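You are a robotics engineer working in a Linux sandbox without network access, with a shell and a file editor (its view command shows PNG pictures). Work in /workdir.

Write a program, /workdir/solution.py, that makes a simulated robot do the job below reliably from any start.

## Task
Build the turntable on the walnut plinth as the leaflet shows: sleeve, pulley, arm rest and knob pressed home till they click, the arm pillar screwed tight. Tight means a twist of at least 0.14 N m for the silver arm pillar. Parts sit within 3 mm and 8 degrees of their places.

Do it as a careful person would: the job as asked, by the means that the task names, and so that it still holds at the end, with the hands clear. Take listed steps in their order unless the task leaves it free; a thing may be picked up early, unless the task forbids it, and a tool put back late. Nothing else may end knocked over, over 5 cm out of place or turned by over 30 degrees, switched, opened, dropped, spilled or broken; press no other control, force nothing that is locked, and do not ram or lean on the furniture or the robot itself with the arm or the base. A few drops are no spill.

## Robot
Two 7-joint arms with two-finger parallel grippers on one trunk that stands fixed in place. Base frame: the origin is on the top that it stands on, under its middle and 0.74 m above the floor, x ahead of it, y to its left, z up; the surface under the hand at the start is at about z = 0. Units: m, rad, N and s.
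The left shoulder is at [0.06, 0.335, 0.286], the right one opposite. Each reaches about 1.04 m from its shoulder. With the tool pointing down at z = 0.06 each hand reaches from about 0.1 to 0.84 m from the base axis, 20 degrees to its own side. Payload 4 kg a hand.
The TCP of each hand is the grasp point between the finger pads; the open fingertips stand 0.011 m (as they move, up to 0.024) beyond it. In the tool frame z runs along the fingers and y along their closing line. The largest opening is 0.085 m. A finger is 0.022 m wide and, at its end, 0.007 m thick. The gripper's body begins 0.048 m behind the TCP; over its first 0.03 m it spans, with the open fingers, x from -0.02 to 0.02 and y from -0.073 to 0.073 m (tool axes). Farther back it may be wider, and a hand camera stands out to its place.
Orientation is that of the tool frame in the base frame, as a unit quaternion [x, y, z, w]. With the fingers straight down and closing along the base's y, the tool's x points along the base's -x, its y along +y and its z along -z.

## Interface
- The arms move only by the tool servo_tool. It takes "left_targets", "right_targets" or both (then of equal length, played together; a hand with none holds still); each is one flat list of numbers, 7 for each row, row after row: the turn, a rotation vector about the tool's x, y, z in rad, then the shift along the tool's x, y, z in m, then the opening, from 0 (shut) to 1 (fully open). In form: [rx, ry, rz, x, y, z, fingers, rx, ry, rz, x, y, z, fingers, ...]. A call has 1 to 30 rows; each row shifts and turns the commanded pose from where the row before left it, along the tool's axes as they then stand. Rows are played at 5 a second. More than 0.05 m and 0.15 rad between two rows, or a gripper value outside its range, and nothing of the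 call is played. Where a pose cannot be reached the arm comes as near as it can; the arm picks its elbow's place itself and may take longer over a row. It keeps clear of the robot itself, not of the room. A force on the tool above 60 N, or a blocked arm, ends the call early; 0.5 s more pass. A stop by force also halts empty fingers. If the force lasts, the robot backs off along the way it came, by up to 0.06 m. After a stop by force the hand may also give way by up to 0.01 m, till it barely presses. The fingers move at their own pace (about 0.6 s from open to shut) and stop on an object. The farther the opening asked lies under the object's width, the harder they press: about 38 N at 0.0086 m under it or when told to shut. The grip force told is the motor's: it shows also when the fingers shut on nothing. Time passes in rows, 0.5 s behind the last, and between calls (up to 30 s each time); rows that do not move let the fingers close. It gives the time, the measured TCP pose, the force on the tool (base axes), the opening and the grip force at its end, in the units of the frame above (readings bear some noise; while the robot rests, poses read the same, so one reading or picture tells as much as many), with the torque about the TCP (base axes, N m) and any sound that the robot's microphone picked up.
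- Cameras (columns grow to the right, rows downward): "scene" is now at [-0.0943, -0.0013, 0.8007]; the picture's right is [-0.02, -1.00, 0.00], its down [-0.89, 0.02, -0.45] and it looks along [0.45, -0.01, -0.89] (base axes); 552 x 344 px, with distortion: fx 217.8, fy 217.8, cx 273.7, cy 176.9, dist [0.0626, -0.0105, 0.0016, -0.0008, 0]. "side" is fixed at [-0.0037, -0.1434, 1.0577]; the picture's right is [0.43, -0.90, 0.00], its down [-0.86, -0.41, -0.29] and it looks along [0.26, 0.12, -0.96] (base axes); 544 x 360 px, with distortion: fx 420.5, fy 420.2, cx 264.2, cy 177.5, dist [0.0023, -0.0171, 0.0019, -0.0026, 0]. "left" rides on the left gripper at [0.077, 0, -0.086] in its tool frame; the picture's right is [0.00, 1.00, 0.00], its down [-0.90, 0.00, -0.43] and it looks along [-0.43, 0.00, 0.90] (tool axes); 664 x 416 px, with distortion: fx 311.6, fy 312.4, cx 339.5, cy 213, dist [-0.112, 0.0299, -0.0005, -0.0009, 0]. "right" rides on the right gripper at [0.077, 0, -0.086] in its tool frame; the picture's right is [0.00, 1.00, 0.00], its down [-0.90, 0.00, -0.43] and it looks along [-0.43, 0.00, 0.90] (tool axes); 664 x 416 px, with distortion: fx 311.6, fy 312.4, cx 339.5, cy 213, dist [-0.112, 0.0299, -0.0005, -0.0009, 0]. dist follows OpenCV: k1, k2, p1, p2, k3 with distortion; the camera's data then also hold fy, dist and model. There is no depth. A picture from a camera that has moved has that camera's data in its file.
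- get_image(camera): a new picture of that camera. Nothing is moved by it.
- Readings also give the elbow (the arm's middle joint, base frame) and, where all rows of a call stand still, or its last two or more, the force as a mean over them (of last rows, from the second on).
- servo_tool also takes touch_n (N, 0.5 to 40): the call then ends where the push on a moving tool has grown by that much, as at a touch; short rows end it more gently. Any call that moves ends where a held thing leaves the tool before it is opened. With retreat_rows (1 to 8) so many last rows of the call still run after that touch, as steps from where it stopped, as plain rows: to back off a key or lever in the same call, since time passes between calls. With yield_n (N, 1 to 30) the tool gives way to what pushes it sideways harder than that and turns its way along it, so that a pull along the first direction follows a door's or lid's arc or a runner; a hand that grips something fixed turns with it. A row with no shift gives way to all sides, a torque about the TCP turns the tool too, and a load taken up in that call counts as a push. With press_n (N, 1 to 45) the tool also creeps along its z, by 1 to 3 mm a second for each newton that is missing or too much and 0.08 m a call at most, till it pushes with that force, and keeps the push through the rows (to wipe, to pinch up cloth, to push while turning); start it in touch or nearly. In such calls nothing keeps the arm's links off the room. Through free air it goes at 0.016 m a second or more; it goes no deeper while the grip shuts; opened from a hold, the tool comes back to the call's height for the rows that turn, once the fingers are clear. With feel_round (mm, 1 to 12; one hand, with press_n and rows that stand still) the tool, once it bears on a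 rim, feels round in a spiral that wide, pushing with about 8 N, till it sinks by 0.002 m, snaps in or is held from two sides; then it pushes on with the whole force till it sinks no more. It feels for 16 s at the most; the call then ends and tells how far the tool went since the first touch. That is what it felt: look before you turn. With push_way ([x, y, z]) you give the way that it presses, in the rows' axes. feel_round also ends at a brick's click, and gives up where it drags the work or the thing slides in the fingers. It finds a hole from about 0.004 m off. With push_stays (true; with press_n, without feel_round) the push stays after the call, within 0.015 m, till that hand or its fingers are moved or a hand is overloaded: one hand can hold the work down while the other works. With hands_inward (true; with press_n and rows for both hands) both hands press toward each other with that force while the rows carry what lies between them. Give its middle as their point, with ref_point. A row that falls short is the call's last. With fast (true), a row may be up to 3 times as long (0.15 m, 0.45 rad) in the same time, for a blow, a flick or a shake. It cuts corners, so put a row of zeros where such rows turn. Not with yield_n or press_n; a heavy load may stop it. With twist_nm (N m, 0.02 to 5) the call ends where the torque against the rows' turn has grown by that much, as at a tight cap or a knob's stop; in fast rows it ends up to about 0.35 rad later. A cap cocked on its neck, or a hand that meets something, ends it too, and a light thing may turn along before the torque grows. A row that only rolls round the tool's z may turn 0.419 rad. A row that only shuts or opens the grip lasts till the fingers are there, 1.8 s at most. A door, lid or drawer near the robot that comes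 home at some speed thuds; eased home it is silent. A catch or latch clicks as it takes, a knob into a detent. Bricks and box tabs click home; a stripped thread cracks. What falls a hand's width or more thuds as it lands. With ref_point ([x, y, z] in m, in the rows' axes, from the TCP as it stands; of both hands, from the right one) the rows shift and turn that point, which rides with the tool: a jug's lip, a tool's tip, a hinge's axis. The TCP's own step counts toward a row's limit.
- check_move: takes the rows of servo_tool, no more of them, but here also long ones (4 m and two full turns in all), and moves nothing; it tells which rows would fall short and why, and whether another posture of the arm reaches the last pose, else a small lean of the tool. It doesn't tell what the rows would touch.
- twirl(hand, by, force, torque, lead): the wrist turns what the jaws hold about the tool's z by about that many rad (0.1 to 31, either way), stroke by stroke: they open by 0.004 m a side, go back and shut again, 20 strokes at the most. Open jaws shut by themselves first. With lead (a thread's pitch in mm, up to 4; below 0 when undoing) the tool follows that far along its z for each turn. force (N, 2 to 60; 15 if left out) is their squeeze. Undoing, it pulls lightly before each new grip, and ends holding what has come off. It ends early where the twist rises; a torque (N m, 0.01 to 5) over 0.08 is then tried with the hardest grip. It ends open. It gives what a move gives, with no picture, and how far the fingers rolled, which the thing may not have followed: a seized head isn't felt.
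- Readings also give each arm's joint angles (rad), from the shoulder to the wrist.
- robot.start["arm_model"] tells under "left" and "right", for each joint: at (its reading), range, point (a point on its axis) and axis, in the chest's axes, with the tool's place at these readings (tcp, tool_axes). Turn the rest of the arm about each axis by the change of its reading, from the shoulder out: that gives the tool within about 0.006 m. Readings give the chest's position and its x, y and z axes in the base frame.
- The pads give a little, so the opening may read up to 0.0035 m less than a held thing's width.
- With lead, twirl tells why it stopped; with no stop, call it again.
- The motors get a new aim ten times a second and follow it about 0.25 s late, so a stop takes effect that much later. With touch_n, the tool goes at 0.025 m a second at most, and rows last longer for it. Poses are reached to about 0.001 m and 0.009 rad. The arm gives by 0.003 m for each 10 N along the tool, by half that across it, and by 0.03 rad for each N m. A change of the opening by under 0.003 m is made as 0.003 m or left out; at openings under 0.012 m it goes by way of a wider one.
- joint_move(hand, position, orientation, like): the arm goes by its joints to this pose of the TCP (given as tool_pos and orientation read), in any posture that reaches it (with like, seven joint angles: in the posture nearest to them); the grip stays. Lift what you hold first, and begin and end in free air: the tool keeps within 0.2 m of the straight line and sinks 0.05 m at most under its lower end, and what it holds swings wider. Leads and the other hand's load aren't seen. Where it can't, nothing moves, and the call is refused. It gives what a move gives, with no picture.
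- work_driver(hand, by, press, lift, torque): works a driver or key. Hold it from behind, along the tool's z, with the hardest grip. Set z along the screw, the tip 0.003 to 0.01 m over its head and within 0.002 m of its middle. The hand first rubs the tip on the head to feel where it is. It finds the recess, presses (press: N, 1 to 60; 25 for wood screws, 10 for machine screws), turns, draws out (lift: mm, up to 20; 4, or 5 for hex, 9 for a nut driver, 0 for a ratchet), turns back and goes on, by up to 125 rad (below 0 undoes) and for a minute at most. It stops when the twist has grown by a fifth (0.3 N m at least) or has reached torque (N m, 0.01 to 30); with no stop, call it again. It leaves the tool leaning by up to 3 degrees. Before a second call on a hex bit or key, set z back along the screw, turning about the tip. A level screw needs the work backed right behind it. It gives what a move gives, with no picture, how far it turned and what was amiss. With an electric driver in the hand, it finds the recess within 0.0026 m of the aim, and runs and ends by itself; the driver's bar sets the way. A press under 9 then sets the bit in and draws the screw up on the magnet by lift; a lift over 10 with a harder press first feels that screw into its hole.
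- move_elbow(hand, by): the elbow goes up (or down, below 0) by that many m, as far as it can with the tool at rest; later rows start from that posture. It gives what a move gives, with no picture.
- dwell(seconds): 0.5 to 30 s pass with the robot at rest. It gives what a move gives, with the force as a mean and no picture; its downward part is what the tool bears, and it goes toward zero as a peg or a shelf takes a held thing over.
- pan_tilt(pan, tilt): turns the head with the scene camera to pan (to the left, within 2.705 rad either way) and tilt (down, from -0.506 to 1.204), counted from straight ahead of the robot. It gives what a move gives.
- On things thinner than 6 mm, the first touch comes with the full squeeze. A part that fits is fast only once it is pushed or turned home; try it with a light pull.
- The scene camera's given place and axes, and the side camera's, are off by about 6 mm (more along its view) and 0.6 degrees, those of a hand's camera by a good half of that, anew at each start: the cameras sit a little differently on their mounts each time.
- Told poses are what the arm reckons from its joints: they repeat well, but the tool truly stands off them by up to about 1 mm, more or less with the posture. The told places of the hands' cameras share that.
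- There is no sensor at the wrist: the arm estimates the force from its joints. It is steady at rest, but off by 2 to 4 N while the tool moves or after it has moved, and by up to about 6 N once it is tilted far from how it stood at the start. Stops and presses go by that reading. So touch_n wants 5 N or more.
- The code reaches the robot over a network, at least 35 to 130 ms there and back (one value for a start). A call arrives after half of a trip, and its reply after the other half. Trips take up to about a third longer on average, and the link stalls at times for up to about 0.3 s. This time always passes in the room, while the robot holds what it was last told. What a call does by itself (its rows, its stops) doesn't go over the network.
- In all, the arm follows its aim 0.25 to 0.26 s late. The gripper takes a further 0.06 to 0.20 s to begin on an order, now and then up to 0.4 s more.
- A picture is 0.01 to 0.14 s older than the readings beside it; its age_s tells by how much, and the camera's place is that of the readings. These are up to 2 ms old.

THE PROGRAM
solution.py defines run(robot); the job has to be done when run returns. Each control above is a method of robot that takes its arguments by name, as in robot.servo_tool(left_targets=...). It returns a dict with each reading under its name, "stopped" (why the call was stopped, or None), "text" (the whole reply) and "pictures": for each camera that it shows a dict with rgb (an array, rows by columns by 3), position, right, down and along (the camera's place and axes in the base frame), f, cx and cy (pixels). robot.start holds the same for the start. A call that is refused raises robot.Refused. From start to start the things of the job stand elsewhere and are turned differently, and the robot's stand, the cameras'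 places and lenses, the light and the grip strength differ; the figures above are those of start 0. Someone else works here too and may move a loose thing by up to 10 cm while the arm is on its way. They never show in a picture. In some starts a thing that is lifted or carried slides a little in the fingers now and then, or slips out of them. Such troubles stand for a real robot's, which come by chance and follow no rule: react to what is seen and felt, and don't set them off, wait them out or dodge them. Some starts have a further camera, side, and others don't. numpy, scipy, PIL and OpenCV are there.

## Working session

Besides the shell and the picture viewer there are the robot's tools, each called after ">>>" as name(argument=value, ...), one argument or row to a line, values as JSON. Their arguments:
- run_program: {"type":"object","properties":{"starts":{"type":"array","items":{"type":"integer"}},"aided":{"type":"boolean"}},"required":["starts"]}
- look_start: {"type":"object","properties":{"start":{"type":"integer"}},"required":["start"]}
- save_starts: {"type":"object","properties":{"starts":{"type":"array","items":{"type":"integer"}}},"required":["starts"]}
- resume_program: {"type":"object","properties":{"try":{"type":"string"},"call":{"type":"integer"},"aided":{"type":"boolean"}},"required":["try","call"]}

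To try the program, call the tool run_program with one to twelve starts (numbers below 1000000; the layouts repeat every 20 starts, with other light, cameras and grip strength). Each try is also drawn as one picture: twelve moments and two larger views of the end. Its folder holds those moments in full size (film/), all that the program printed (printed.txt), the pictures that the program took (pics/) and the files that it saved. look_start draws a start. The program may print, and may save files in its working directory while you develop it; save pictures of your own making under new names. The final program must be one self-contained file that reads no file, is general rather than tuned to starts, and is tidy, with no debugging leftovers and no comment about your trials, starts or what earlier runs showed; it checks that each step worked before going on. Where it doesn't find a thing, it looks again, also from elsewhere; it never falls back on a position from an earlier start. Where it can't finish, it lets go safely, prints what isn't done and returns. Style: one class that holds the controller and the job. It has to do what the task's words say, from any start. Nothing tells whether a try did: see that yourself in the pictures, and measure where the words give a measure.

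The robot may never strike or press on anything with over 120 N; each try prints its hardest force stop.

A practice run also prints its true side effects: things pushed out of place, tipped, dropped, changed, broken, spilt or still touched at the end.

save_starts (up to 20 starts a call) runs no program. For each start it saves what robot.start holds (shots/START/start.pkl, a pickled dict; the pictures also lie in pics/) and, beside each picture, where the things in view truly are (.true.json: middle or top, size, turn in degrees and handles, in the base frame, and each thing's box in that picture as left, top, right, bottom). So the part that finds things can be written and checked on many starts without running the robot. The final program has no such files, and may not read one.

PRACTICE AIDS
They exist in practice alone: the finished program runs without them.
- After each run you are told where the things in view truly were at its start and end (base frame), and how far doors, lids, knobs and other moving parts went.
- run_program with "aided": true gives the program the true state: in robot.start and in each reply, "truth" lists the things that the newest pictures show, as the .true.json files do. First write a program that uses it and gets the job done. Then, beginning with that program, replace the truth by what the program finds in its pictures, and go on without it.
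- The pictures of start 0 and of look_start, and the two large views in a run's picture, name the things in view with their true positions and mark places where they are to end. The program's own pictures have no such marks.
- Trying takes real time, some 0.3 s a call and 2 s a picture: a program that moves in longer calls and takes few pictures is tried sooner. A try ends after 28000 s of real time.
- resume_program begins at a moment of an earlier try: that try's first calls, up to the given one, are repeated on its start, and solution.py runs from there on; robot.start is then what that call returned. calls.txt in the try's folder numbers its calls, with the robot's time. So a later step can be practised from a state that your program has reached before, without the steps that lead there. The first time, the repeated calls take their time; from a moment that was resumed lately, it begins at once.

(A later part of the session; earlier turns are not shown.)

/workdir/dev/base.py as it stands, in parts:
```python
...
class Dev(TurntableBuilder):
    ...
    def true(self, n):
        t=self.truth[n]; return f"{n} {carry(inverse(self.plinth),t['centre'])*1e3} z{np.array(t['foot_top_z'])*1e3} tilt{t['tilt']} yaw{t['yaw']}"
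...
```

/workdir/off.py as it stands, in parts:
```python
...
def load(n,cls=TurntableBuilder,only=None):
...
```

```bash
cd /workdir && cat src/e_find.py dev/base.py dev/x1.py dev/xlib.py dev/x2.py
```

```text
    # ------------------------------------------------------------ telling how a small part lies

    def ground(self, points):
        """The height of the table, the board or the plinth under each point."""
        x, y = np.abs(carry(inverse(self.board), points) - BOARD.solids[0].pose[:3, 3]).T[:2]
        u, v = np.abs(carry(inverse(self.plinth), points)).T[:2]
        board, deck = BOARD.solids[0].half - MM, DECK.solids[0].half - MM
        return np.select([(u < deck[0]) & (v < deck[1]), (x < board[0]) & (y < board[1])], [PLINTH_TOP, BOARD_TOP]).T * MM

    def window(self, view, material, centre, cell, half):
        """A view's edges and material round a point, square on to the line of sight, in cells of that size."""
        camera = self.camera(view)
        far = np.linalg.norm(centre - camera[:3, 3])
        sight = swing(EZ, (centre - camera[:3, 3]) / far)
        fine = int(np.clip(np.ceil(cell * view.lens.fx / far), 1, 5))
        size = (2 * half + 1) * fine
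        grid = (np.mgrid[:size, :size][::-1].transpose(1, 2, 0) - (size - 1) / 2) * cell / fine
        pixels = project(view.lens, carry(inverse(camera), centre + grid @ sight[:, :2].T))
        layers = np.dstack([edge_field(sample(view.image, pixels)), sample(view.materials[material], pixels) - 0.45])
        layers = cv2.GaussianBlur((layers * in_picture(view.lens, pixels)[..., None]).astype(np.float32), (0, 0), 0.6 * fine)
        return cv2.resize(layers, (2 * half + 1,) * 2, interpolation=cv2.INTER_AREA), sight, far

    def guesses(self, name, centre, views, radius, axes, cell, count):
        """The likeliest poses of a small part, with one of these axes and its middle within that radius of a point."""
        part = PARTS[name]
        slack, half = int(np.ceil(radius / cell)), int(1.25 * part.radius / cell) + 1
        shifts = np.mgrid[-slack:slack + 1, -slack:slack + 1, -slack:slack + 1].reshape(3, -1).T
        shifts = shifts[np.linalg.norm(shifts, axis=1) <= slack + 0.5]
        score = np.zeros((len(axes), len(shifts)), np.float32)
        for view in views:
            layers, sight, far = self.window(view, part.material, centre, cell, half + slack)
            windows = np.ascontiguousarray(sliding_window_view(layers, (2 * slack + 1,) * 2, (0, 1)))
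            columns, rows = (np.clip(np.round(shifts @ sight[:, :2]).astype(int), -slack, slack) + slack).T
            for k, axis in enumerate(axes @ sight):
                edges, area = aspect(name, 3 * round(np.degrees(np.arccos(np.clip(-axis[2], -1, 1))) / 3))
                rotation = facing(axis, -EZ)
                points, along = np.vstack([edges[:, :3], area]) @ rotation.T, edges[:, 3:] @ rotation[:2].T
                u, v = np.clip(np.round(points[:, :2] * far / (far + points[:, 2:]) / cell).astype(int) + half, 0, 2 * half).T
                length = np.hypot(*along.T)
                weights = np.zeros((len(points), 3), np.float32)
                weights[:len(edges), :2] = -doubled(along) / (length[:, None] + 1e-6) / np.sqrt(length.sum())
                weights[len(edges):, 2] = 0.2 / np.sqrt(len(area))
                score[k] += np.tensordot(weights, windows[v, u], 2)[rows, columns] / len(views)
        depth = np.min([(z * MM - part.middle[2]) * axes[:, 2] - diameter * MM / 2 * np.hypot(*axes.T[:2])
                        for diameter, *ends in part.sections for z in ends], 0)
        ground = self.ground(centre + part.radius * np.array([0 * EZ, EX, -EX, EY, -EY]))
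        bottom = centre[2] + shifts[:, 2] * cell + depth[:, None]
        score -= 2 * ramp(ground.min() - bottom, cell, 3 * cell) + 0.5 * ramp(bottom - ground.max(), 2 * cell, 4 * cell)
        poses = []
        while len(poses) < count:
            k, at = np.unravel_index(score.argmax(), score.shape)
            rotation = swing(EZ, axes[k])
            poses.append(frame(rotation, centre + shifts[at] * cell - rotation @ part.middle))
            score[np.ix_(axes @ axes[k] > np.cos(4.5 * cell / part.radius),
                         np.linalg.norm(shifts - shifts[at], axis=1) < 3.2)] = -np.inf
        return poses

    def edge_match(self, thing, pose, views, screens=()):
        """How well the pictures bear out each visible edge point of a thing, from 0 to 1."""
        matches = [np.zeros(0)]
        for view in views:
            camera = self.camera(view)
            edges = self.seen_edges(view, camera, thing, pose, screens)
            if len(edges):
                pixels, normals = edge_pixels(view.lens, inverse(camera) @ pose, edges)
                offset, contrast = find_edges(view.image, pixels, normals, 2)
                agreement = (sample(view.field, pixels) * doubled(normals)).sum(-1)
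                matches.append(np.maximum(agreement, 0) * np.exp(-(offset / 0.9) ** 2) * (contrast > 0))
        return np.concatenate(matches)

    def likeness(self, name, pose, views, screens=()):
        """How much the pictures look like the part in this pose: about 1 for a clear match, 0 for none."""
        part = PARTS[name]
        middle, shares = carry(pose, part.middle), []
        for view in views:
            camera = self.camera(view)
            toward = unit(camera[:3, 3] - middle)
            area = aspect(name, 3 * round(np.degrees(angle_between(toward, pose[:3, 2])) / 3))[1]
            area = middle + area @ facing(pose[:3, 2], toward).T
            pixels = project(view.lens, carry(inverse(camera), area))
            seen = in_picture(view.lens, pixels) & ~hidden(screens, area + 0.5 * part.radius * toward, camera[:3, 3])
            shares.append(sample(view.materials[part.material], pixels[seen]))
        shares, matches = np.concatenate(shares), self.edge_match(part, pose, views, screens)
        if len(matches) < 20 or len(shares) < 20:
            return 0.0
        points = carry(pose, part.edges[:, :3])
        sunk = (self.ground(points) - points[:, 2]).max()
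        return float((matches.mean() - 0.15) / 0.4 * (0.3 + 0.7 * ramp(shares.mean(), 0.1, 0.7))
                     - 0.6 * ramp(sunk, 0.002, 0.009) - 0.3 * ramp(-sunk, 0.002, 0.008))

    def freedoms(self, name, pose, shift, tip):
        """A small part's freedoms, as steps of its pose: shifts, tips about its middle and, if it tells, its spin."""
        part = PARTS[name]
        turns = pose[:3, :3] * (tip, tip, 2 * tip * part.keyed)
        return np.block([[shift * np.eye(3), np.cross(pose[:3, :3] @ part.middle, turns.T).T], [np.zeros((3, 3)), turns]])

    def settle(self, name, pose, views, screens=(), reaches=(4, 3, 2, 2)):
        """Fit a small part's pose to the pictures, from a rough one; tells the pose and its likeness."""
        part = PARTS[name]
        pose = self.refine(part, pose, views, self.freedoms(name, pose, 0.002, 0.1), reaches, screens)[0]
        if part.keyed:
            pose = max((pose @ frame(turn(k * np.pi / 10 * EZ)) for k in range(10)),
                       key=lambda p: (self.edge_match(part, p, views, screens) - 0.2).sum())
            pose = self.refine(part, pose, views, self.freedoms(name, pose, 0.002, 0.1), (3, 2, 2), screens)[0]
        return pose, self.likeness(name, pose, views, screens)

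    def lay_flat(self, name, pose, likeness, views, screens=()):
        """Prefer the pose in which the part would rest on a flat top, if the pictures bear it out."""
        part = PARTS[name]
        tilt = angle_between(pose[:3, 2], EZ)
        tilts = np.r_[part.tilts, np.pi - part.tilts] if part.reversible else part.tilts
        resting = tilts[np.abs(tilts - tilt).argmin()]
        if abs(resting - tilt) > 0.2:
            return pose, likeness
        rotation = turn((resting - tilt) * unit(np.cross(EZ, pose[:3, 2]))) @ pose[:3, :3]
        flat = frame(rotation, carry(pose, part.middle) - rotation @ part.middle)
        gaps = np.array([0, BOARD_TOP, PLINTH_TOP]) * MM - lowest(part, flat)
        if np.abs(gaps).min() > 0.004:
            return pose, likeness
        flat = shifted(flat, gaps[np.abs(gaps).argmin()] * EZ)
        spread = np.diag([0.002, 0.002, 0, 0, 0, 0.1 * (0 < resting < np.pi)])
        spread[:3, 5] = np.cross(rotation @ part.middle, spread[3:, 5])
        spread[3:, 2] = 0.2 * part.keyed * flat[:3, 2]
        flat = self.refine(part, flat, views, spread, (3, 2, 2), screens)[0]
        flat_likeness = self.likeness(name, flat, views, screens)
        enough = 0.6 if gaps[np.abs(gaps).argmin()] > 0.001 else 0.85
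        return (flat, max(likeness, flat_likeness)) if flat_likeness > enough * likeness else (pose, likeness)

    def recognise(self, name, centre, views, radius, screens=()):
        """The best pose of a small part near a point, and its likeness."""
        part = PARTS[name]
        axes = directions(220)
        poses = self.guesses(name, centre, views, radius, axes[axes[:, 2] > (-0.05 if part.reversible else -2)],
                             part.radius / 13, 4)
        if part.radius > 0.025:
            axes = directions(2400)
            axes = axes[np.abs(axes @ np.array([pose[:3, 2] for pose in poses[:2]]).T).max(1) > 0.955]
            poses += self.guesses(name, carry(poses[0], part.middle), views, 0.01, axes, 0.0012, 8)
        fits = sorted((self.settle(name, pose, views, screens) for pose in poses), key=lambda fit: -fit[1])[:2]
        if not part.reversible:
            flip = frame(turn(np.pi * EX), 2 * part.middle)
            fits += [self.settle(name, pose @ flip, views, screens) for pose, _ in fits]
        return max((self.lay_flat(name, *fit, views, screens) for fit in fits), key=lambda fit: fit[1])

    # ------------------------------------------------------------ finding the parts

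    def screens(self, without=()):
        """What may hide a part."""
        solids = MAST + self.column("left") + self.column("right") + placed(PLINTH.solids, self.plinth)
        solids += placed(LEAFLET.solids, self.leaflet) + placed(BOARD.solids[1:4], self.board)
        for name, pose in self.where.items():
            if name not in without:
                solids += placed(PARTS[name].solids if name != "platter" else [cylinder(180, 0, 9)], pose)
        return solids

    def shows(self, view, points, screens, border=6):
        """The pixels of the points in a view, and whether it shows them."""
        camera = self.camera(view)
        local = carry(inverse(camera), points)
        pixels = project(view.lens, local)
        seen = in_picture(view.lens, pixels, border) & (local[:, 2] > 0.05) & (np.linalg.norm(local, axis=1) < 0.55)
        seen[seen] = ~hidden(placed(finger_solids(view.opening), view.tool) + screens, points[seen], camera[:3, 3], 0.001)
        return pixels, seen

    def best_views(self, views, point, screens, most=4):
        """The few views that show a point from nearest by and from the most different sides."""
        around = point + 0.012 * np.array([EX, -EX, EY, -EY]) + 0.008 * EZ
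        views = [view for view in views if self.shows(view, around, screens)[1].sum() >= 3]
        rays, chosen = np.array([self.camera(view)[:3, 3] - point for view in views]), []
        while len(chosen) < min(most, len(views)):
            cost = np.linalg.norm(rays, axis=1) + 0.1 * sum(np.exp(12 * (unit(rays) @ unit(rays[k]) - 1)) for k in chosen)
            cost[chosen] = np.inf
            chosen.append(int(cost.argmin()))
        return [views[k] for k in chosen]

    def feet(self):
        """A grid of points on the table and what stands on it."""
        xs, ys = np.arange(-0.40, 0.37, GRID), np.arange(-0.67, 0.67, GRID)
        feet = carry(self.board, np.stack(np.meshgrid(xs, ys, 0, indexing="ij"), -1).reshape(-1, 3))
        return np.c_[feet[:, :2], self.ground(feet)].reshape(len(xs), len(ys), 3)

    def chart(self, views, heights):
        """A grid over the table at these heights, and how much each node looks like each material in the views."""
        feet = self.feet()
        shape, feet = (len(heights), *feet.shape[:2]), feet.reshape(-1, 3)
        nodes = feet + np.multiply.outer(heights, EZ)[:, None]
        names, screens = list(views[0].materials), self.screens(self.where)
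        count, total, squares = np.zeros(len(feet)), *np.zeros((2, len(names), len(heights), len(feet)), np.float32)
        for view in views:
            seen = self.shows(view, feet + 0.012 * EZ, screens)[1]
            pixels = project(view.lens, carry(inverse(self.camera(view)), nodes[:, seen]))
            values = np.array([sample(view.materials[name], pixels) for name in names])
            count[seen] += 1
            total[..., seen] += values
            squares[..., seen] += values ** 2
        mean = total / np.maximum(count, 1)
        sure = (mean - 0.6 * np.sqrt(np.maximum(squares / np.maximum(count, 1) - mean ** 2, 0))) * (count >= 2)
        return nodes.reshape(*shape, 3), dict(zip(names, np.maximum(sure, 0).astype(np.float32).reshape(-1, *shape)))

    def spots(self, name, nodes, chart, count):
        """The places where the chart shows a blob of a part's material and size, with their strengths."""
        part = PARTS[name]
        width = max(s[0] for s in part.sections) * MM / GRID
        blobs = np.array([cv2.GaussianBlur(level, (0, 0), 0.25 * width) - 0.8 * cv2.GaussianBlur(level, (0, 0), 0.5 * width + 3)
                          for level in chart[part.material]])
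        rows, columns = np.nonzero(blobs.max(0) > 0.05)
        points, strength = nodes[blobs.argmax(0)[rows, columns], rows, columns], blobs.max(0)[rows, columns]
        strength *= ramp(distance(self.screens([name]), points), 0.001, 0.008)
        strength *= 0.4 + 0.6 * ramp(distance(self.clutter, points), -0.006, 0.006)
        strength *= distance(self.clutter, points) > -0.012
        spots = []
        while len(spots) < count and strength.max(initial=0) > 0:
            spots.append((points[strength.argmax()], strength.max()))
            strength[np.linalg.norm((points - spots[-1][0])[:, :2], axis=1) < 0.6 * part.radius + 0.006] = 0
        return spots

    def find_cloth(self, views):
        """Stand cylinders over the garment on the table: the space that every view shows as part of it."""
        masks = []
        for view in views:
            yellow = cv2.morphologyEx((view.materials["yellow"] > 0.5).astype(np.uint8), cv2.MORPH_OPEN, np.ones((5, 5)))
            mask = np.zeros(yellow.shape, np.float32)
            for contour in cv2.findContours(yellow, cv2.RETR_EXTERNAL, cv2.CHAIN_APPROX_SIMPLE)[0]:
                cv2.drawContours(mask, [contour], 0, 1, cv2.FILLED)
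            masks.append(np.maximum(mask, view.materials["rubber"] * cv2.dilate(mask, np.ones((31, 31)))))
        feet = self.feet()
        screens, self.clutter, below = self.screens(self.where), [], True
        for height in np.arange(0.01, 0.1, 0.02):
            nodes = (feet + height * EZ).reshape(-1, 3)
            inside, outside = np.zeros((2, len(nodes)))
            for view, mask in zip(views, masks):
                pixels, seen = self.shows(view, nodes, screens)
                inside[seen] += sample(mask, pixels[seen]) > 0.5
                outside[seen] += sample(mask, pixels[seen]) <= 0.5
            full = ((inside > 0) & (outside <= 0.2 * inside)).reshape(feet.shape[:2]) & below
            depth = cv2.distanceTransform(cv2.morphologyEx(full.astype(np.uint8), cv2.MORPH_CLOSE, np.ones((3, 3))), cv2.DIST_L2, 5)
            if below is True:
                labels = cv2.connectedComponents((depth > 2.5).astype(np.uint8))[1]
                depth *= np.isin(labels, labels[depth > 7.5]) & (labels > 0)
            left, below = depth > 2.5, np.zeros_like(full)
            for _ in range(8):
                at = np.unravel_index((depth * left).argmax(), depth.shape)
                if not left[at]:
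                    break
                self.clutter.append(cylinder(2 * depth[at] * GRID / MM, 0, height / MM + 10, *feet[at][:2] / MM))
                gap = np.linalg.norm(feet - feet[at], axis=-1) / GRID
                left &= gap + 0.6 * depth > depth[at] + 1
                below |= gap < depth[at]


import pickle, time, traceback
np.set_printoptions(precision=2, suppress=True, linewidth=200)
FULL = dict(pulley='brass motor pulley', sleeve='brass bearing sleeve', hub='cream drive hub', idler='rubber idler wheel', pillar='silver arm pillar', knob='teal speed knob', rest='black arm rest', counterweight='brass counterweight', adapter='yellow singles adapter', weight='black record weight', platter='spoked platter', tonearm='tonearm', plinth='walnut plinth', leaflet='turntable leaflet')
class Dev(TurntableBuilder):
    def __init__(self, robot):
        self.shots = []; self.truth = {}; self.n = 0; self.tag = ''; self.t0 = time.time()
        super().__init__(robot)
        self.note(robot.start)
    def note(self, reply):
        for t in reply.get('truth') or []:
            for k, n in FULL.items():
                if n == t['name']: self.truth[k] = t
    def call(self, control, **a):
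        r = super().call(control, **a); self.n += 1; self.note(r); self.reply = r
        return r
    def shortfall(self, hand, poses):
        r = super().shortfall(hand, poses); self.n += 1
        if r: self.log('short', r[:170])
        return r
    def look(self, hand):
        v = super().look(hand)
        self.shots.append(dict(hand=hand, tool=v.tool, opening=v.opening, lens=v.lens, rgb=self.reply['pictures'][hand]['rgb'], tag=self.tag, n=self.n, truth=dict(self.truth), q=self.joints(hand)))
        v.id = len(self.shots) - 1
        return v
    def log(self, *a):
        print(f"[{self.n} {self.state['time_s']:.0f}s v{len(self.shots)}]", *a, file=self.__dict__.setdefault('lf', None) or self.__dict__.__setitem__('lf', open('log.txt', 'w')) or self.lf, flush=True)
    KEEP = 'mount calibrated plinth board leaflet clutter where fitted'.split()
    def save(self):
        pickle.dump(dict(shots=self.shots, truth=self.truth, start={k: v for k, v in self.state.items() if k not in ('pictures','truth')}, **{k: getattr(self, k) for k in self.KEEP}), open('dump.pkl', 'wb'))
    def checkpoint(self, label):
        self.call('dwell', seconds=0.5)
        d={k: v for k, v in self.__dict__.items() if k not in ('robot','shots','lf','reply','views')}
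        d['state']={k: v for k, v in self.state.items() if k!='pictures'}
        pickle.dump(d, open(f'cp_{label}.pkl', 'wb')); self.log('CP', label)
    def true(self, n):
        t=self.truth[n]; return f"{n} {carry(inverse(self.plinth),t['centre'])*1e3} z{np.array(t['foot_top_z'])*1e3} tilt{t['tilt']} yaw{t['yaw']}"
    def said(self):
        r=self.reply; h='right' if 'right_contact_force' in r else 'left'
        return ' | '.join(l for l in r['text'].splitlines() if not l.startswith(('left_','right_','left joints','right joints','stops so far','chest','head ','time_s','pictures','truth')))[:400].replace('the force on the tool changed by as much as was asked','touch').split('; the commanded')[0]
def run(robot):
    if 'CP' in globals():
        import base64, zlib
        b = Dev.__new__(Dev); b.__dict__.update(pickle.loads(zlib.decompress(base64.b64decode(CP)))); b.robot = robot; b.shots = []; b.views = []; b.t0 = time.time(); b.resumed = True
        b.state.update(robot.start)
    else: b = Dev(robot); b.resumed = False
    try: main(b)
    except Exception: b.log(traceback.format_exc()); print('CRASH', traceback.format_exc()[-500:])
    b.log('real', round(time.time() - b.t0)); b.save()
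_uw = Dev.unwind
def _unwind(self, hand):
    q = self.joints(hand); r = _uw(self, hand); self.log('unwind', r, q, self.joints(hand)); return r
Dev.unwind = _unwind
def setup(b):
    b.find_plinth(); b.park('left')
    b.tag='cal'; V=b.calibrate('right'); b.place_leaflet(V)
    b.clutter=placed([cylinder(190,0,100,37,-540)],b.board)
    b.tag='survey'; V+=b.survey('right',b.patch((-0.36,0.36),(-0.54,0.12)),V); b.adjust('right',V,PLINTH,(3,2,2))
    b.where={'tonearm':b.plinth@frame(None,(0.058,-0.195,0.021)),'platter':b.plinth@frame(None,(-0.012,0.3,0.017))}
    for n in SMALL_PARTS:
        c=np.array(b.truth[n]['centre']); p,l=b.recognise(n,c,b.best_views(V,c,b.screens()),0.008,b.screens()); b.log(n,round(l,2)); b.where[n]=p
    p=b.where['pulley']; c=carry(p,PARTS['pulley'].middle); b.tag='pulley'
    P,E=b.vantages('right',c,(0.17,0.2),(-0.6,-0.45,-0.2,0,0.25,0.45),(-0.25,0))
    eye=unit((P@b.mount['right'])[:,:3,3]-c)
    for s in (1,-1): b.look_from('right',P,-s*eye@p[:3,2])
    b.park('right'); b.tag='cal'; b.calibrate('left'); b.park('left')
    b.checkpoint('found')
def main(b):
    setup(b)
def D(p): return f"{p.hand[0]}{-p.merit:.1f}/{np.degrees(np.arccos(-p.pick[2,2].clip(-1,1))):.0f}>{np.degrees(np.arcsin(-p.drop[2,0])):.0f}"
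def st(b,h,t):
    s=b.state; b.log(t,'foot',carry(inverse(b.plinth),b.held(h)[:3,3])*1e3 if b.load[h] else carry(inverse(b.plinth),b.pose(h)[:3,3])*1e3,'F',s[h+'_contact_force'],'w',s[h+'_grip_width'],s[h+'_finger_force'],b.said())
def refind(b,n,h):
    b.load[h]=None; b.where.pop(n,None); b.jaws[h]=OPEN; b.glide(h,[shifted(b.aim[h],0.06*EZ)]); b.call('get_image',camera='scene'); b.look(h); b.log('refind',b.true(n))
    c=np.array(b.truth[n]['centre']); V=[]
    for k in range(2):
        P,E=b.vantages(h,c,(0.19,0.22,0.26),(-0.45,-0.2,0,0.25),(-0.25,0)); eye=(P@b.mount[h])[:,:3,3]-c
        like=sum(np.exp(8*(unit(eye)@unit(b.camera(v)[:3,3]-c)-1)) for v in V)
        V.append(b.look_from(h,P,0.15*E+2*like+8*np.linalg.norm(eye,axis=1)))
    b.where[n],l=b.recognise(n,c,V,0.008,b.screens()); b.log('like',l)
def fetch(b,n,**k):
    for t in range(4):
        try: return fetch1(b,n,**k)
        except Setback as e:
            b.log('SETBACK',e); refind(b,n,[h for h in HANDS if b.load[h]][0])
def fetch1(b,n,**k):
    goal=b.grips(n,b.seat(n)); P=b.carries(n,b.takings(n,b.where[n]),goal,3,**k)
    if not P:
        for p in b.detours(n,b.takings(n,b.where[n]),goal,**k):
            b.log(n,'detour',D(p),tilt(p.end),p.end[:3,3],carry(inverse(p.pick)@p.start,PARTS[n].middle)*1e3); b.tag=n; b.park(b.other(p.hand))
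            if b.take(p): break
        h=p.hand; st(b,h,'taken')
        assert b.travel(h,shifted(p.drop,0.03*EZ),[p.drop])
        b.go(h,[shifted(p.drop,0.005*EZ)]); b.glide(h,[shifted(p.drop,-0.003*EZ)],step=0.003,touch_n=5); st(b,h,'put')
        release(b,h,p); b.fitted.remove(n); b.log('believed',carry(inverse(b.plinth),bmid(n,b.where[n]))*1e3)
        return fetch1(b,n,**k)
    for p in P:
        b.log(n,D(p),carry(inverse(p.pick)@p.start,PARTS[n].middle)*1e3); b.tag=n
        o=b.other(p.hand); b.park(o)
        if b.take(p): break
    h=p.hand; st(b,h,'taken'); l0=b.load[h].pose
    up=STEPS[n].depth+0.012+1.2*PARTS[n].grip[0]*MM/2
    assert b.travel(h,shifted(p.drop,up*EZ),[p.drop])
    v,pl,f=b.sight(h); b.log('plinth',(pl-b.plinth)[:3,3]*1e3,round(f,2),'inhand',(b.load[h].pose-l0)[:3,3]*1e3,np.degrees(turn_vector(b.load[h].pose[:3,:3]@l0[:3,:3].T)),'match',b.edge_match(PARTS[n],b.held(h),[v]).mean())
    b.log(b.true(n),'believed',carry(inverse(b.plinth),bmid(n,b.held(h)))*1e3)
    seat=frame(p.end[:3,:3],carry(pl,STEPS[n].seat)); r=b.held(h)[:3,:3]
    if not PARTS[n].keyed or n=='rest': seat[:3,:3]=swing(r[:,2],EZ)@r
    drop=seat@inverse(b.load[h].pose)
    b.steady(h,shifted(drop,(STEPS[n].depth+0.003)*EZ)); st(b,h,'above')
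    b.glide(h,[shifted(b.aim[h],-(STEPS[n].depth+0.004)*EZ)],step=0.003,touch_n=6); st(b,h,'down')
    return h,p
def tilt(pose): return np.degrees(angle_between(pose[:3, 2], EZ))
def bmid(n,pose):
    z=PARTS[n].edges[:,2]; return carry(pose,(z.min()+z.max())/2*EZ)
def push(b,h,f,rows=5,**k):
    b.glide(h,[b.aim[h]]*rows,press_n=f,push_way=(-b.aim[h][2,:3]).tolist(),**k); st(b,h,f'press{f}{k}')
def release(b,h,p):
    n=b.load[h].name; b.where[n]=b.held(h); b.load[h]=None; b.fitted.append(n)
    b.set_jaws(h,p.width+0.008); b.go(h,[shifted(b.aim[h],0.05*EZ)],step=0.02); b.look(h); b.log(b.true(n))
def tap(b,n):
    h=b.press_home(n); st(b,h,'touch')
    for k in range(12):
        b.glide(h,[shifted(b.aim[h],-0.002*EZ)]*3); st(b,h,'push')
        if b.state[h+'_contact_force'][2]>47 or 'heard' in b.reply['text']: break
    b.aim[h]=b.pose(h); b.glide(h,[shifted(b.aim[h],0.06*EZ)]); b.aim[h]=b.pose(h); b.look(h); b.log(b.true(n))
def sink(b,h,n):
    for k in range(3):
        left=carry(inverse(b.plinth),b.held(h)[:3,3])[2]-STEPS[n].seat[2]
        if left>STEPS[n].depth-0.0015: push(b,h,10,feel_round=4)
        elif left>0.0015: b.lower(h,left+0.005,9); st(b,h,'lower')
    b.look(h); b.log(b.true(n))
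def main(b):
    for n in ('pulley','sleeve'):
        h,p=fetch(b,n); sink(b,h,n); b.lower(h,0.012,15); st(b,h,'push15'); snap='heard' in b.reply['text']; release(b,h,p)
        if not snap: tap(b,n)
    for n in ('hub','idler'):
        h,p=fetch(b,n); sink(b,h,n); release(b,h,p)
    n='pillar'; h,p=fetch(b,n,straight=True); b.checkpoint('onstud')
    push(b,h,6,feel_round=3); b.look(h); b.log(b.true(n))
    for k in range(6):
        b.call('twirl',hand=h,by=6.28,force=15,torque=0.18,lead=1.0); st(b,h,'twirl'); b.log(b.state[h+'_wrist_torque']); b.look(h); b.log(b.true(n))
```

View /workdir/start0/pics/000_side.png

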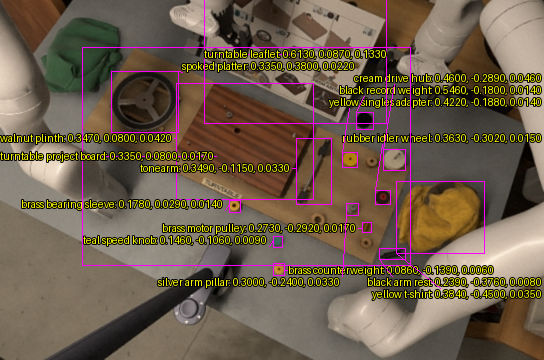

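```bash
cd /workdir && cat off.py t4.py t3.py t2.py show.py vz.py; ls runs runs/018_start0 runs/018_start0/film; python3 -c "
import json;d=json.load(open('shots/0/pics/000_scene.true.json')) if __import__('os').path.exists('shots/0/pics/000_scene.true.json') else None
print(json.dumps(d)[:1500])"; ls shots/0 shots/0/*
```

```text
import pickle, cv2, numpy as np, importlib, glob, time
from core import *
import core
from vz import gam, grid
np.set_printoptions(precision=2, suppress=True, linewidth=200)
class Fake:
    class Refused(Exception): pass
    def __init__(s,start): s.start=start
def rundir(n):
    if isinstance(n,tuple): return '/workdir/runs/%03d_start%d'%n
    return glob.glob('/workdir/runs/%03d_*'%n)[0]
def load(n,cls=TurntableBuilder,only=None):
    d=pickle.load(open(rundir(n)+'/dump.pkl','rb'))
    d['start']['pictures']={h:dict(f=311.6,cx=339.5,cy=213,rgb=np.zeros((416,664,3))) for h in HANDS}
    b=cls(Fake(d['start'])); b.lens.update({s['hand']:s['lens'] for s in d['shots']})
    for k,v in d.items():
        if k not in('shots','start'): setattr(b,k,v)
    V=[]
    for i,s in enumerate(d['shots']):
        im=cv2.GaussianBlur(s['rgb'].astype(np.float32),(0,0),0.7)
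        V.append(SimpleNamespace(**s,id=i,image=im,field=edge_field(im),materials=materials(im,edge_field(im))) if (only is None or only(i,s)) else None)
    return b,V
def overlay(b,v,things,k=1,center=None,w=80,col=(0,255,0),h=None,screens=(),text=None):
    img=gam(v.rgb[...,::-1]); cam=b.camera(v)
    if center is not None:
        c=project(v.lens,carry(inverse(cam),center)); h=h or w
        o=c-(w,h); size=(int(2*w*k),int(2*h*k))
    else: o=np.zeros(2); size=(int(img.shape[1]*k),int(img.shape[0]*k))
    M=np.array([[1/k,0,o[0]],[0,1/k,o[1]]])
    out=cv2.warpAffine(img,M,size,flags=cv2.INTER_CUBIC|cv2.WARP_INVERSE_MAP)
    cols=[col,(0,0,255),(255,0,255),(255,255,0),(0,255,255)]
    for t in things:
        th,pose=t[:2]
        e=b.seen_edges(v,cam,th,pose,screens)
        if not len(e): continue
        px=(project(v.lens,carry(inverse(cam)@pose,e[:,:3]))-o)*k
        for p in px: cv2.circle(out,(int(round(p[0]*8)),int(round(p[1]*8))),6,t[2] if len(t)>2 else col,-1,cv2.LINE_AA,3)
    if text: cv2.putText(out,text,(3,14),0,0.45,(0,255,255),1,cv2.LINE_AA)
    return out
def tilt(pose): return np.degrees(angle_between(pose[:3, 2], EZ))
def bmid(n,pose):
    z=PARTS[n].edges[:,2]; return carry(pose,(z.min()+z.max())/2*EZ)
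from off import *
import sys
ALL=pickle.load(open('all.pkl','rb'))
def setup(k):
    b,V=load(ALL[k]['run'],only=lambda i,s:False); b.where=dict(ALL[k]['where']); b.clutter=placed([cylinder(170,0,60,37,-540)],b.board)
    for n in SMALL_PARTS:
        p=b.where[n]; pts=carry(p,PARTS[n].edges[:,:3]); b.where[n]=shifted(p,EZ*max(0,-pts[:,2].min()))
    return b
def explain(b,h,n,pose):
    part=PARTS[n]; W=holds(n)
    spins=np.array([pose@frame(turn(s*EZ)) for s in part.spins]); T=(spins[None]@W.tools[:,None]).reshape(-1,4,4)
    T=T[(T[:,2,2]<-0.2)&(abs(T[:,2,1])<0.45)]
    room=np.minimum(b.postures(h,T)[1],b.postures(h,T+np.outer(np.r_[EZ,0],(0,0,0,0.05)))[1]); n0=len(T); T=T[room>0.06]
    if not len(T): return f"{h[0]}: no IK of {n0}"
    w=part.grip[0]*MM; sp=hand_spheres(w); sp=np.vstack([hand_spheres(w+PLAY),sp[sp[:,2]==sp[:,2].max()]]); need=0.001+0.06*(fingertip(w)-sp[:,2])
    S=b.obstacles([n]); gaps,gap,_=b.room_for(h,T,sp,S,False); m=np.minimum((gaps-need).min(1),gap-0.012); k=m.argmax(); j=(gaps[k]-need).argmin()
    P=carry(T[k],sp[j,:3]); s=S[int(np.argmin([distance([s],P) for s in S]))]
    return f"{h[0]}: ik{len(T)} short{m[k]*1e3:.1f} rob{gap[k]*1e3:.0f} sph{(sp[j]*1e3).round().astype(int)} solid{(s.half*2e3).round().astype(int)} lean{np.degrees(np.arccos(-T[k,2,2])):.0f}"
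if __name__=='__main__':
  for k in sorted(ALL):
    b=setup(k)
    for n in STEPS:
        W=holds(n); ch=np.arange(len(W.leans)); p=b.where[n]
        if not any(np.isfinite(b.rate(h,n,q,ch,0.05)[1]).any() for h in HANDS for q in [p,p@frame(turn(np.pi*EX),2*PARTS[n].middle)][:1+PARTS[n].reversible]):
            print(k,n,round(tilt(p)),*[explain(b,h,n,p) for h in HANDS])
        b.where[n]=b.seat(n)
from t4 import *
print(*[f"{n}:{len(holds(n).tools)}" for n in PARTS])
def d(p): return f"{p.hand[0]}{-p.merit:.1f}/{np.degrees(np.arccos(-p.pick[2,2].clip(-1,1))):.0f}>{np.degrees(np.arcsin(-p.drop[2,0])):.0f}"
for k in map(int,sys.argv[1:]):
    b=setup(k); out=[]; t0=time.time()
    for n in STEPS:
        goal=b.grips(n,b.seat(n)); r=''
        for tr in range(3):
            st=b.takings(n,b.where[n]); P=b.carries(n,st,goal,straight=n=='pillar')
            if P: r+=d(P[0]) if (P[0].merit<-3.2 or tr) else ''; break
            P=b.detours(n,st,goal,straight=n=='pillar')
            if not P: r+='NONE'; break
            r+=f"[{d(P[0])} t{tilt(P[0].end):.0f} z{lowest(PARTS[n],P[0].end)*1e3:.0f}]"; b.where[n]=P[0].end
        if r: out.append(n[:3]+':'+r)
        b.where[n]=b.seat(n)
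    print(k,round(time.time()-t0),*out,flush=True)
from off import *
R=[(7,s) for s in (21,23,25,26,27,28,30)]+[(6,20)]+[(8,s) for s in (31,32,33,34,35,36,37,38,39,29,22,24)]
t0=time.time(); ims=[]
for r in R:
    b,V=load(r,only=lambda i,s:s['tag'] in('cal','survey')); V=[v for v in V if v]; T=V[-1].truth
    b.where={'tonearm':b.plinth@frame(None,(0.058,-0.195,0.021)),'platter':b.plinth@frame(None,(-0.012,0.3,0.017))}
    b.find_cloth(V)
    nodes,ch=b.chart(V,np.array([0.006,0.014,0.022,0.031,0.04]))
    out=[]
    for n in SMALL_PARTS:
        sp=b.spots(n,nodes,ch,25); c=np.array(T[n]['centre'])
        d=np.array([np.linalg.norm((p-c)[:2]) for p,_ in sp]); k=int(np.argmax(d<0.022)) if d.min()<0.022 else d.argmin()
        out.append(f"{n[:3]} {k}:{d[k]*1e3:.0f},{(sp[k][0]-c)[2]*1e3:.0f}")
    print(r[1],len(b.clutter),round(max([2*c.half[2] for c in b.clutter]+[0]),2),' '.join(out))
    if r[1] in (37,22,34):
        cl=np.max([(distance(b.clutter,b.feet()+h*EZ)<0)*(h+0.02)*8 for h in np.arange(0.005,0.11,0.01)],0)
        ch['cl']=cl[None]
        ims.append(np.vstack([np.dstack([ch[a].max(0)[:,:230],ch[c].max(0)[:,:230],ch[d].max(0)[:,:230]]) for a,c,d in(('cl','cream','yellow'),('steel','steel','steel'))]))
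cv2.imwrite('v/a.png',cv2.resize(np.hstack(ims)*255,None,fx=2,fy=2).astype(np.uint8)); print(time.time()-t0)
from off import *
import sys
r=int(sys.argv[1]); st=int(sys.argv[2]); ids=[int(a) for a in sys.argv[3:]]
b,V=load((r,st),only=lambda i,s:i in ids)
ims=[overlay(b,V[i],[],2,carry(V[i].tool,(0,0,0.025)),100,text=f"{i} {V[i].tag}") for i in ids]
cv2.imwrite('v/a.png',grid(ims,min(4,len(ims))))
import pickle,cv2,numpy as np
def proj(p,X):
    X=np.atleast_2d(X)-np.array(p['position'])
    x=X@np.array(p['right']);y=X@np.array(p['down']);z=X@np.array(p['along'])
    x=x/z;y=y/z;r=x*x+y*y;k1,k2,p1,p2,k3=p['dist']
    d=1+k1*r+k2*r*r+k3*r**3
    return np.c_[p['f']*(x*d+2*p1*x*y+p2*(r+2*x*x))+p['cx'],p['fy']*(y*d+p1*(r+2*y*y)+2*p2*x*y)+p['cy']]
def ray(p,uv):
    K=np.array([[p['f'],0,p['cx']],[0,p['fy'],p['cy']],[0,0,1]])
    q=cv2.undistortPoints(np.array(uv,float).reshape(-1,1,2),K,np.array(p['dist'],float)).reshape(-1,2)
    d=q[:,:1]*p['right']+q[:,1:]*p['down']+p['along']
    return d/np.linalg.norm(d,axis=1,keepdims=True)
def gam(a): return np.clip((a/255.)**0.7*280,0,255).astype(np.uint8)
def crop(p,X,w=60,k=3,h=None):
    h=h or w
    u,v=proj(p,X)[0]
    M=np.array([[-1/k,0,u+w],[0,-1/k,v+h]])
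    return gam(cv2.warpAffine(p['rgb'][...,::-1],M,(int(2*w*k),int(2*h*k)),flags=cv2.INTER_CUBIC|cv2.WARP_INVERSE_MAP))
def grid(ims,n):
    ims=list(ims)
    while len(ims)%n: ims.append(np.zeros_like(ims[0]))
    return np.vstack([np.hstack(ims[i:i+n]) for i in range(0,len(ims),n)])
runs:
002_start0
003_start0
004_start16
005_start0
006_start20
007_start21
007_start22
007_start23
007_start24
007_start25
007_start26
007_start27
007_start28
007_start29
007_start30
008_start22
008_start24
008_start29
008_start31
008_start32
008_start33
008_start34
008_start35
008_start36
008_start37
008_start38
008_start39
009_start0
010_start0
011_start0
012_start0
013_start0
014_start0
015_start0
016_start0
017_start0
018_start0

runs/018_start0:
calls.txt
cp_onstud.pkl
dump.pkl
film
film.png
log.txt
pics
printed.txt
solution.py

runs/018_start0/film:
00_116s.png
01_130s.png
02_148s.png
03_165s.png
04_185s.png
05_206s.png
06_244s.png
07_287s.png
08_321s.png
09_367s.png
10_430s.png
11_491s.png
{"time_s": 0.0, "things": [{"name": "walnut plinth", "centre": [0.347, 0.08, 0.042], "size": [0.29, 0.21, 0.066], "yaw": -90.0, "tilt": 0, "foot_top_z": [0.009, 0.075], "box": [212, 143, 290, 192]}, {"name": "rubber idler wheel", "centre": [0.363, -0.302, 0.015], "size": [0.035, 0.035, 0.012], "yaw": -78.0, "tilt": 0, "foot_top_z": [0.009, 0.021], "box": [341, 161, 351, 170]}, {"name": "brass counterweight", "centre": [0.086, -0.139, 0.006], "size": [0.026, 0.025, 0.012], "yaw": -73.0, "tilt": 0, "foot_top_z": [0.0, 0.012], "box": [308, 230, 316, 238]}, {"name": "yellow singles adapter", "centre": [0.422, -0.188, 0.014], "size": [0.038, 0.036, 0.01], "yaw": -131.0, "tilt": 0, "foot_top_z": [0.009, 0.019], "box": [312, 149, 321, 158]}, {"name": "black record weight", "centre": [0.546, -0.18, 0.014],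 "size": [0.042, 0.04, 0.028], "yaw": -45.0, "tilt": 0, "foot_top_z": [0.0, 0.028], "box": [307, 127, 317, 136]}, {"name": "cream drive hub", "centre": [0.46, -0.289, 0.046], "size": [0.052, 0.052, 0.074], "yaw": -136.0, "tilt": 0, "foot_top_z": [0.009, 0.083], "box": [334, 135, 347, 148]}, {"name": "spoked platter", "centre": [0.335, 0.38, 0.022], "size": [0.18, 0.177, 0.01], "yaw": -90.0, "tilt": 0, "foot_top_z": [0.017, 0.027], "box": [152, 152, 201, 193]}, {"name": "tonearm", "centre": [0.349, -0.115, 0.033], "size": [0.024, 0.192, 0.024], "yaw": -90.0, "tilt": 0, "foot_top_z": [0.021, 0.045], "box": [297, 147, 305, 189]}, {"name": "brass bearing sleeve", "centre": [0.178, 0.029
shots/0/start.pkl

shots/0:
pics
start.pkl

shots/0/pics:
000_left.json
000_left.png
000_left.true.json
000_right.json
000_right.png
000_right.true.json
000_scene.json
000_scene.png
000_scene.true.json
000_side.json
000_side.png
000_side.true.json
```

```bash
cd /workdir && tail -22 runs/018_start0/log.txt | cut -c1-420; cat runs/018_start0/printed.txt | tail -5; python3 - <<'E'
import pickle
d=pickle.load(open('runs/018_start0/dump.pkl','rb'))
print({k:v for k,v in d['start'].items() if k not in('arm_model','text')}.keys())
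print(d['start']['text'][:1500])
E
```

```text
[228 328s v21] CP onstud
[229 345s v21] press6{'feel_round': 3} foot [  58.   -110.97   55.95] F [-0.4, -0.2, 4.2] w 0.0196 37.7 the left tool went since the first touch: [-0.0001, 0.0, -0.0002]
[230 345s v22] pillar [  58.2  -111.14   80.  ] z[ 56. 104.] tilt0 yaw-76.0
[231 367s v22] twirl foot [  60.7  -111.56   54.79] F [0.5, 0.7, -0.8] w 0.0292 0.1 fingers rolled: 6.283 | strokes: 3
[231 367s v22] [-0.05, 0.15, -0.02]
[232 367s v23] pillar [  58.2  -111.14   79.  ] z[ 55. 103.] tilt0 yaw-74.0
[233 399s v23] twirl foot [  59.51 -111.27   53.91] F [1.0, 1.4, 1.0] w 0.0292 0.1 fingers rolled: 6.283 | strokes: 3
[233 399s v23] [-0.19, 0.06, -0.08]
[234 399s v24] pillar [  58.2  -111.14   78.  ] z[ 54. 102.] tilt0 yaw-74.0
[235 430s v24] twirl foot [  60.04 -111.25   53.33] F [0.4, 1.7, -0.5] w 0.0296 0.1 fingers rolled: 6.283 | strokes: 3
[235 430s v24] [-0.15, 0.03, -0.21]
[236 430s v25] pillar [  58.2  -111.14   76.  ] z[ 52. 100.] tilt0 yaw-74.0
[237 468s v25] twirl foot [  59.36 -110.63   52.84] F [-0.3, 0.7, 0.8] w 0.0296 0.0 fingers rolled: 5.637 | strokes: 4 | stopped: the twist at the wrist rose to the torque asked for
[237 468s v25] [-0.05, 0.07, -0.03]
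[238 468s v26] pillar [  58.2  -111.14   75.  ] z[51. 99.] tilt0 yaw-69.0
[239 479s v26] twirl foot [  58.96 -110.29   52.92] F [-0.6, 1.7, 0.7] w 0.0304 0.0 fingers rolled: 0.0 | strokes: 2 | stopped: the twist at the wrist rose to the torque asked for
[239 479s v26] [-0.14, -0.02, 0.01]
[240 479s v27] pillar [  58.2  -111.14   75.  ] z[51. 99.] tilt0 yaw-73.0
[241 491s v27] twirl foot [  58.53 -110.84   52.62] F [0.2, 0.1, -0.4] w 0.0296 0.0 fingers rolled: 0.035 | strokes: 2 | stopped: the twist at the wrist rose to the torque asked for
[241 491s v27] [0.01, 0.17, -0.1]
[242 491s v28] pillar [  58.2  -111.14   75.  ] z[51. 99.] tilt0 yaw-74.0
[242 491s v28] real 607
dict_keys(['stopped', 'time_s', 'left_tool_pos', 'left_orientation', 'left_contact_force', 'left_wrist_torque', 'left_grip_width', 'left_finger_force', 'left_joint angles', 'left_elbow', 'right_tool_pos', 'right_orientation', 'right_contact_force', 'right_wrist_torque', 'right_grip_width', 'right_finger_force', 'right_joint angles', 'right_elbow', 'chest position', 'chest axes', 'head pan, tilt', "left joints allow a turn about the tool's z of", "right joints allow a turn about the tool's z of", 'taken', 'left_mean force', 'right_mean force', 'stopped in row 3 (left hand)', 'stopped in row 3 (right hand)', 'heard', 'stopped in row 4 (right hand)', 'stopped in row 7 (right hand)', 'stopped in row 9 (right hand)', 'stopped in row 5 (right hand)', 'the right tool went since the first touch', 'stopped in row 5 (left hand)', 'the left tool went since the first touch', 'fingers rolled', 'strokes'])
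taken
```

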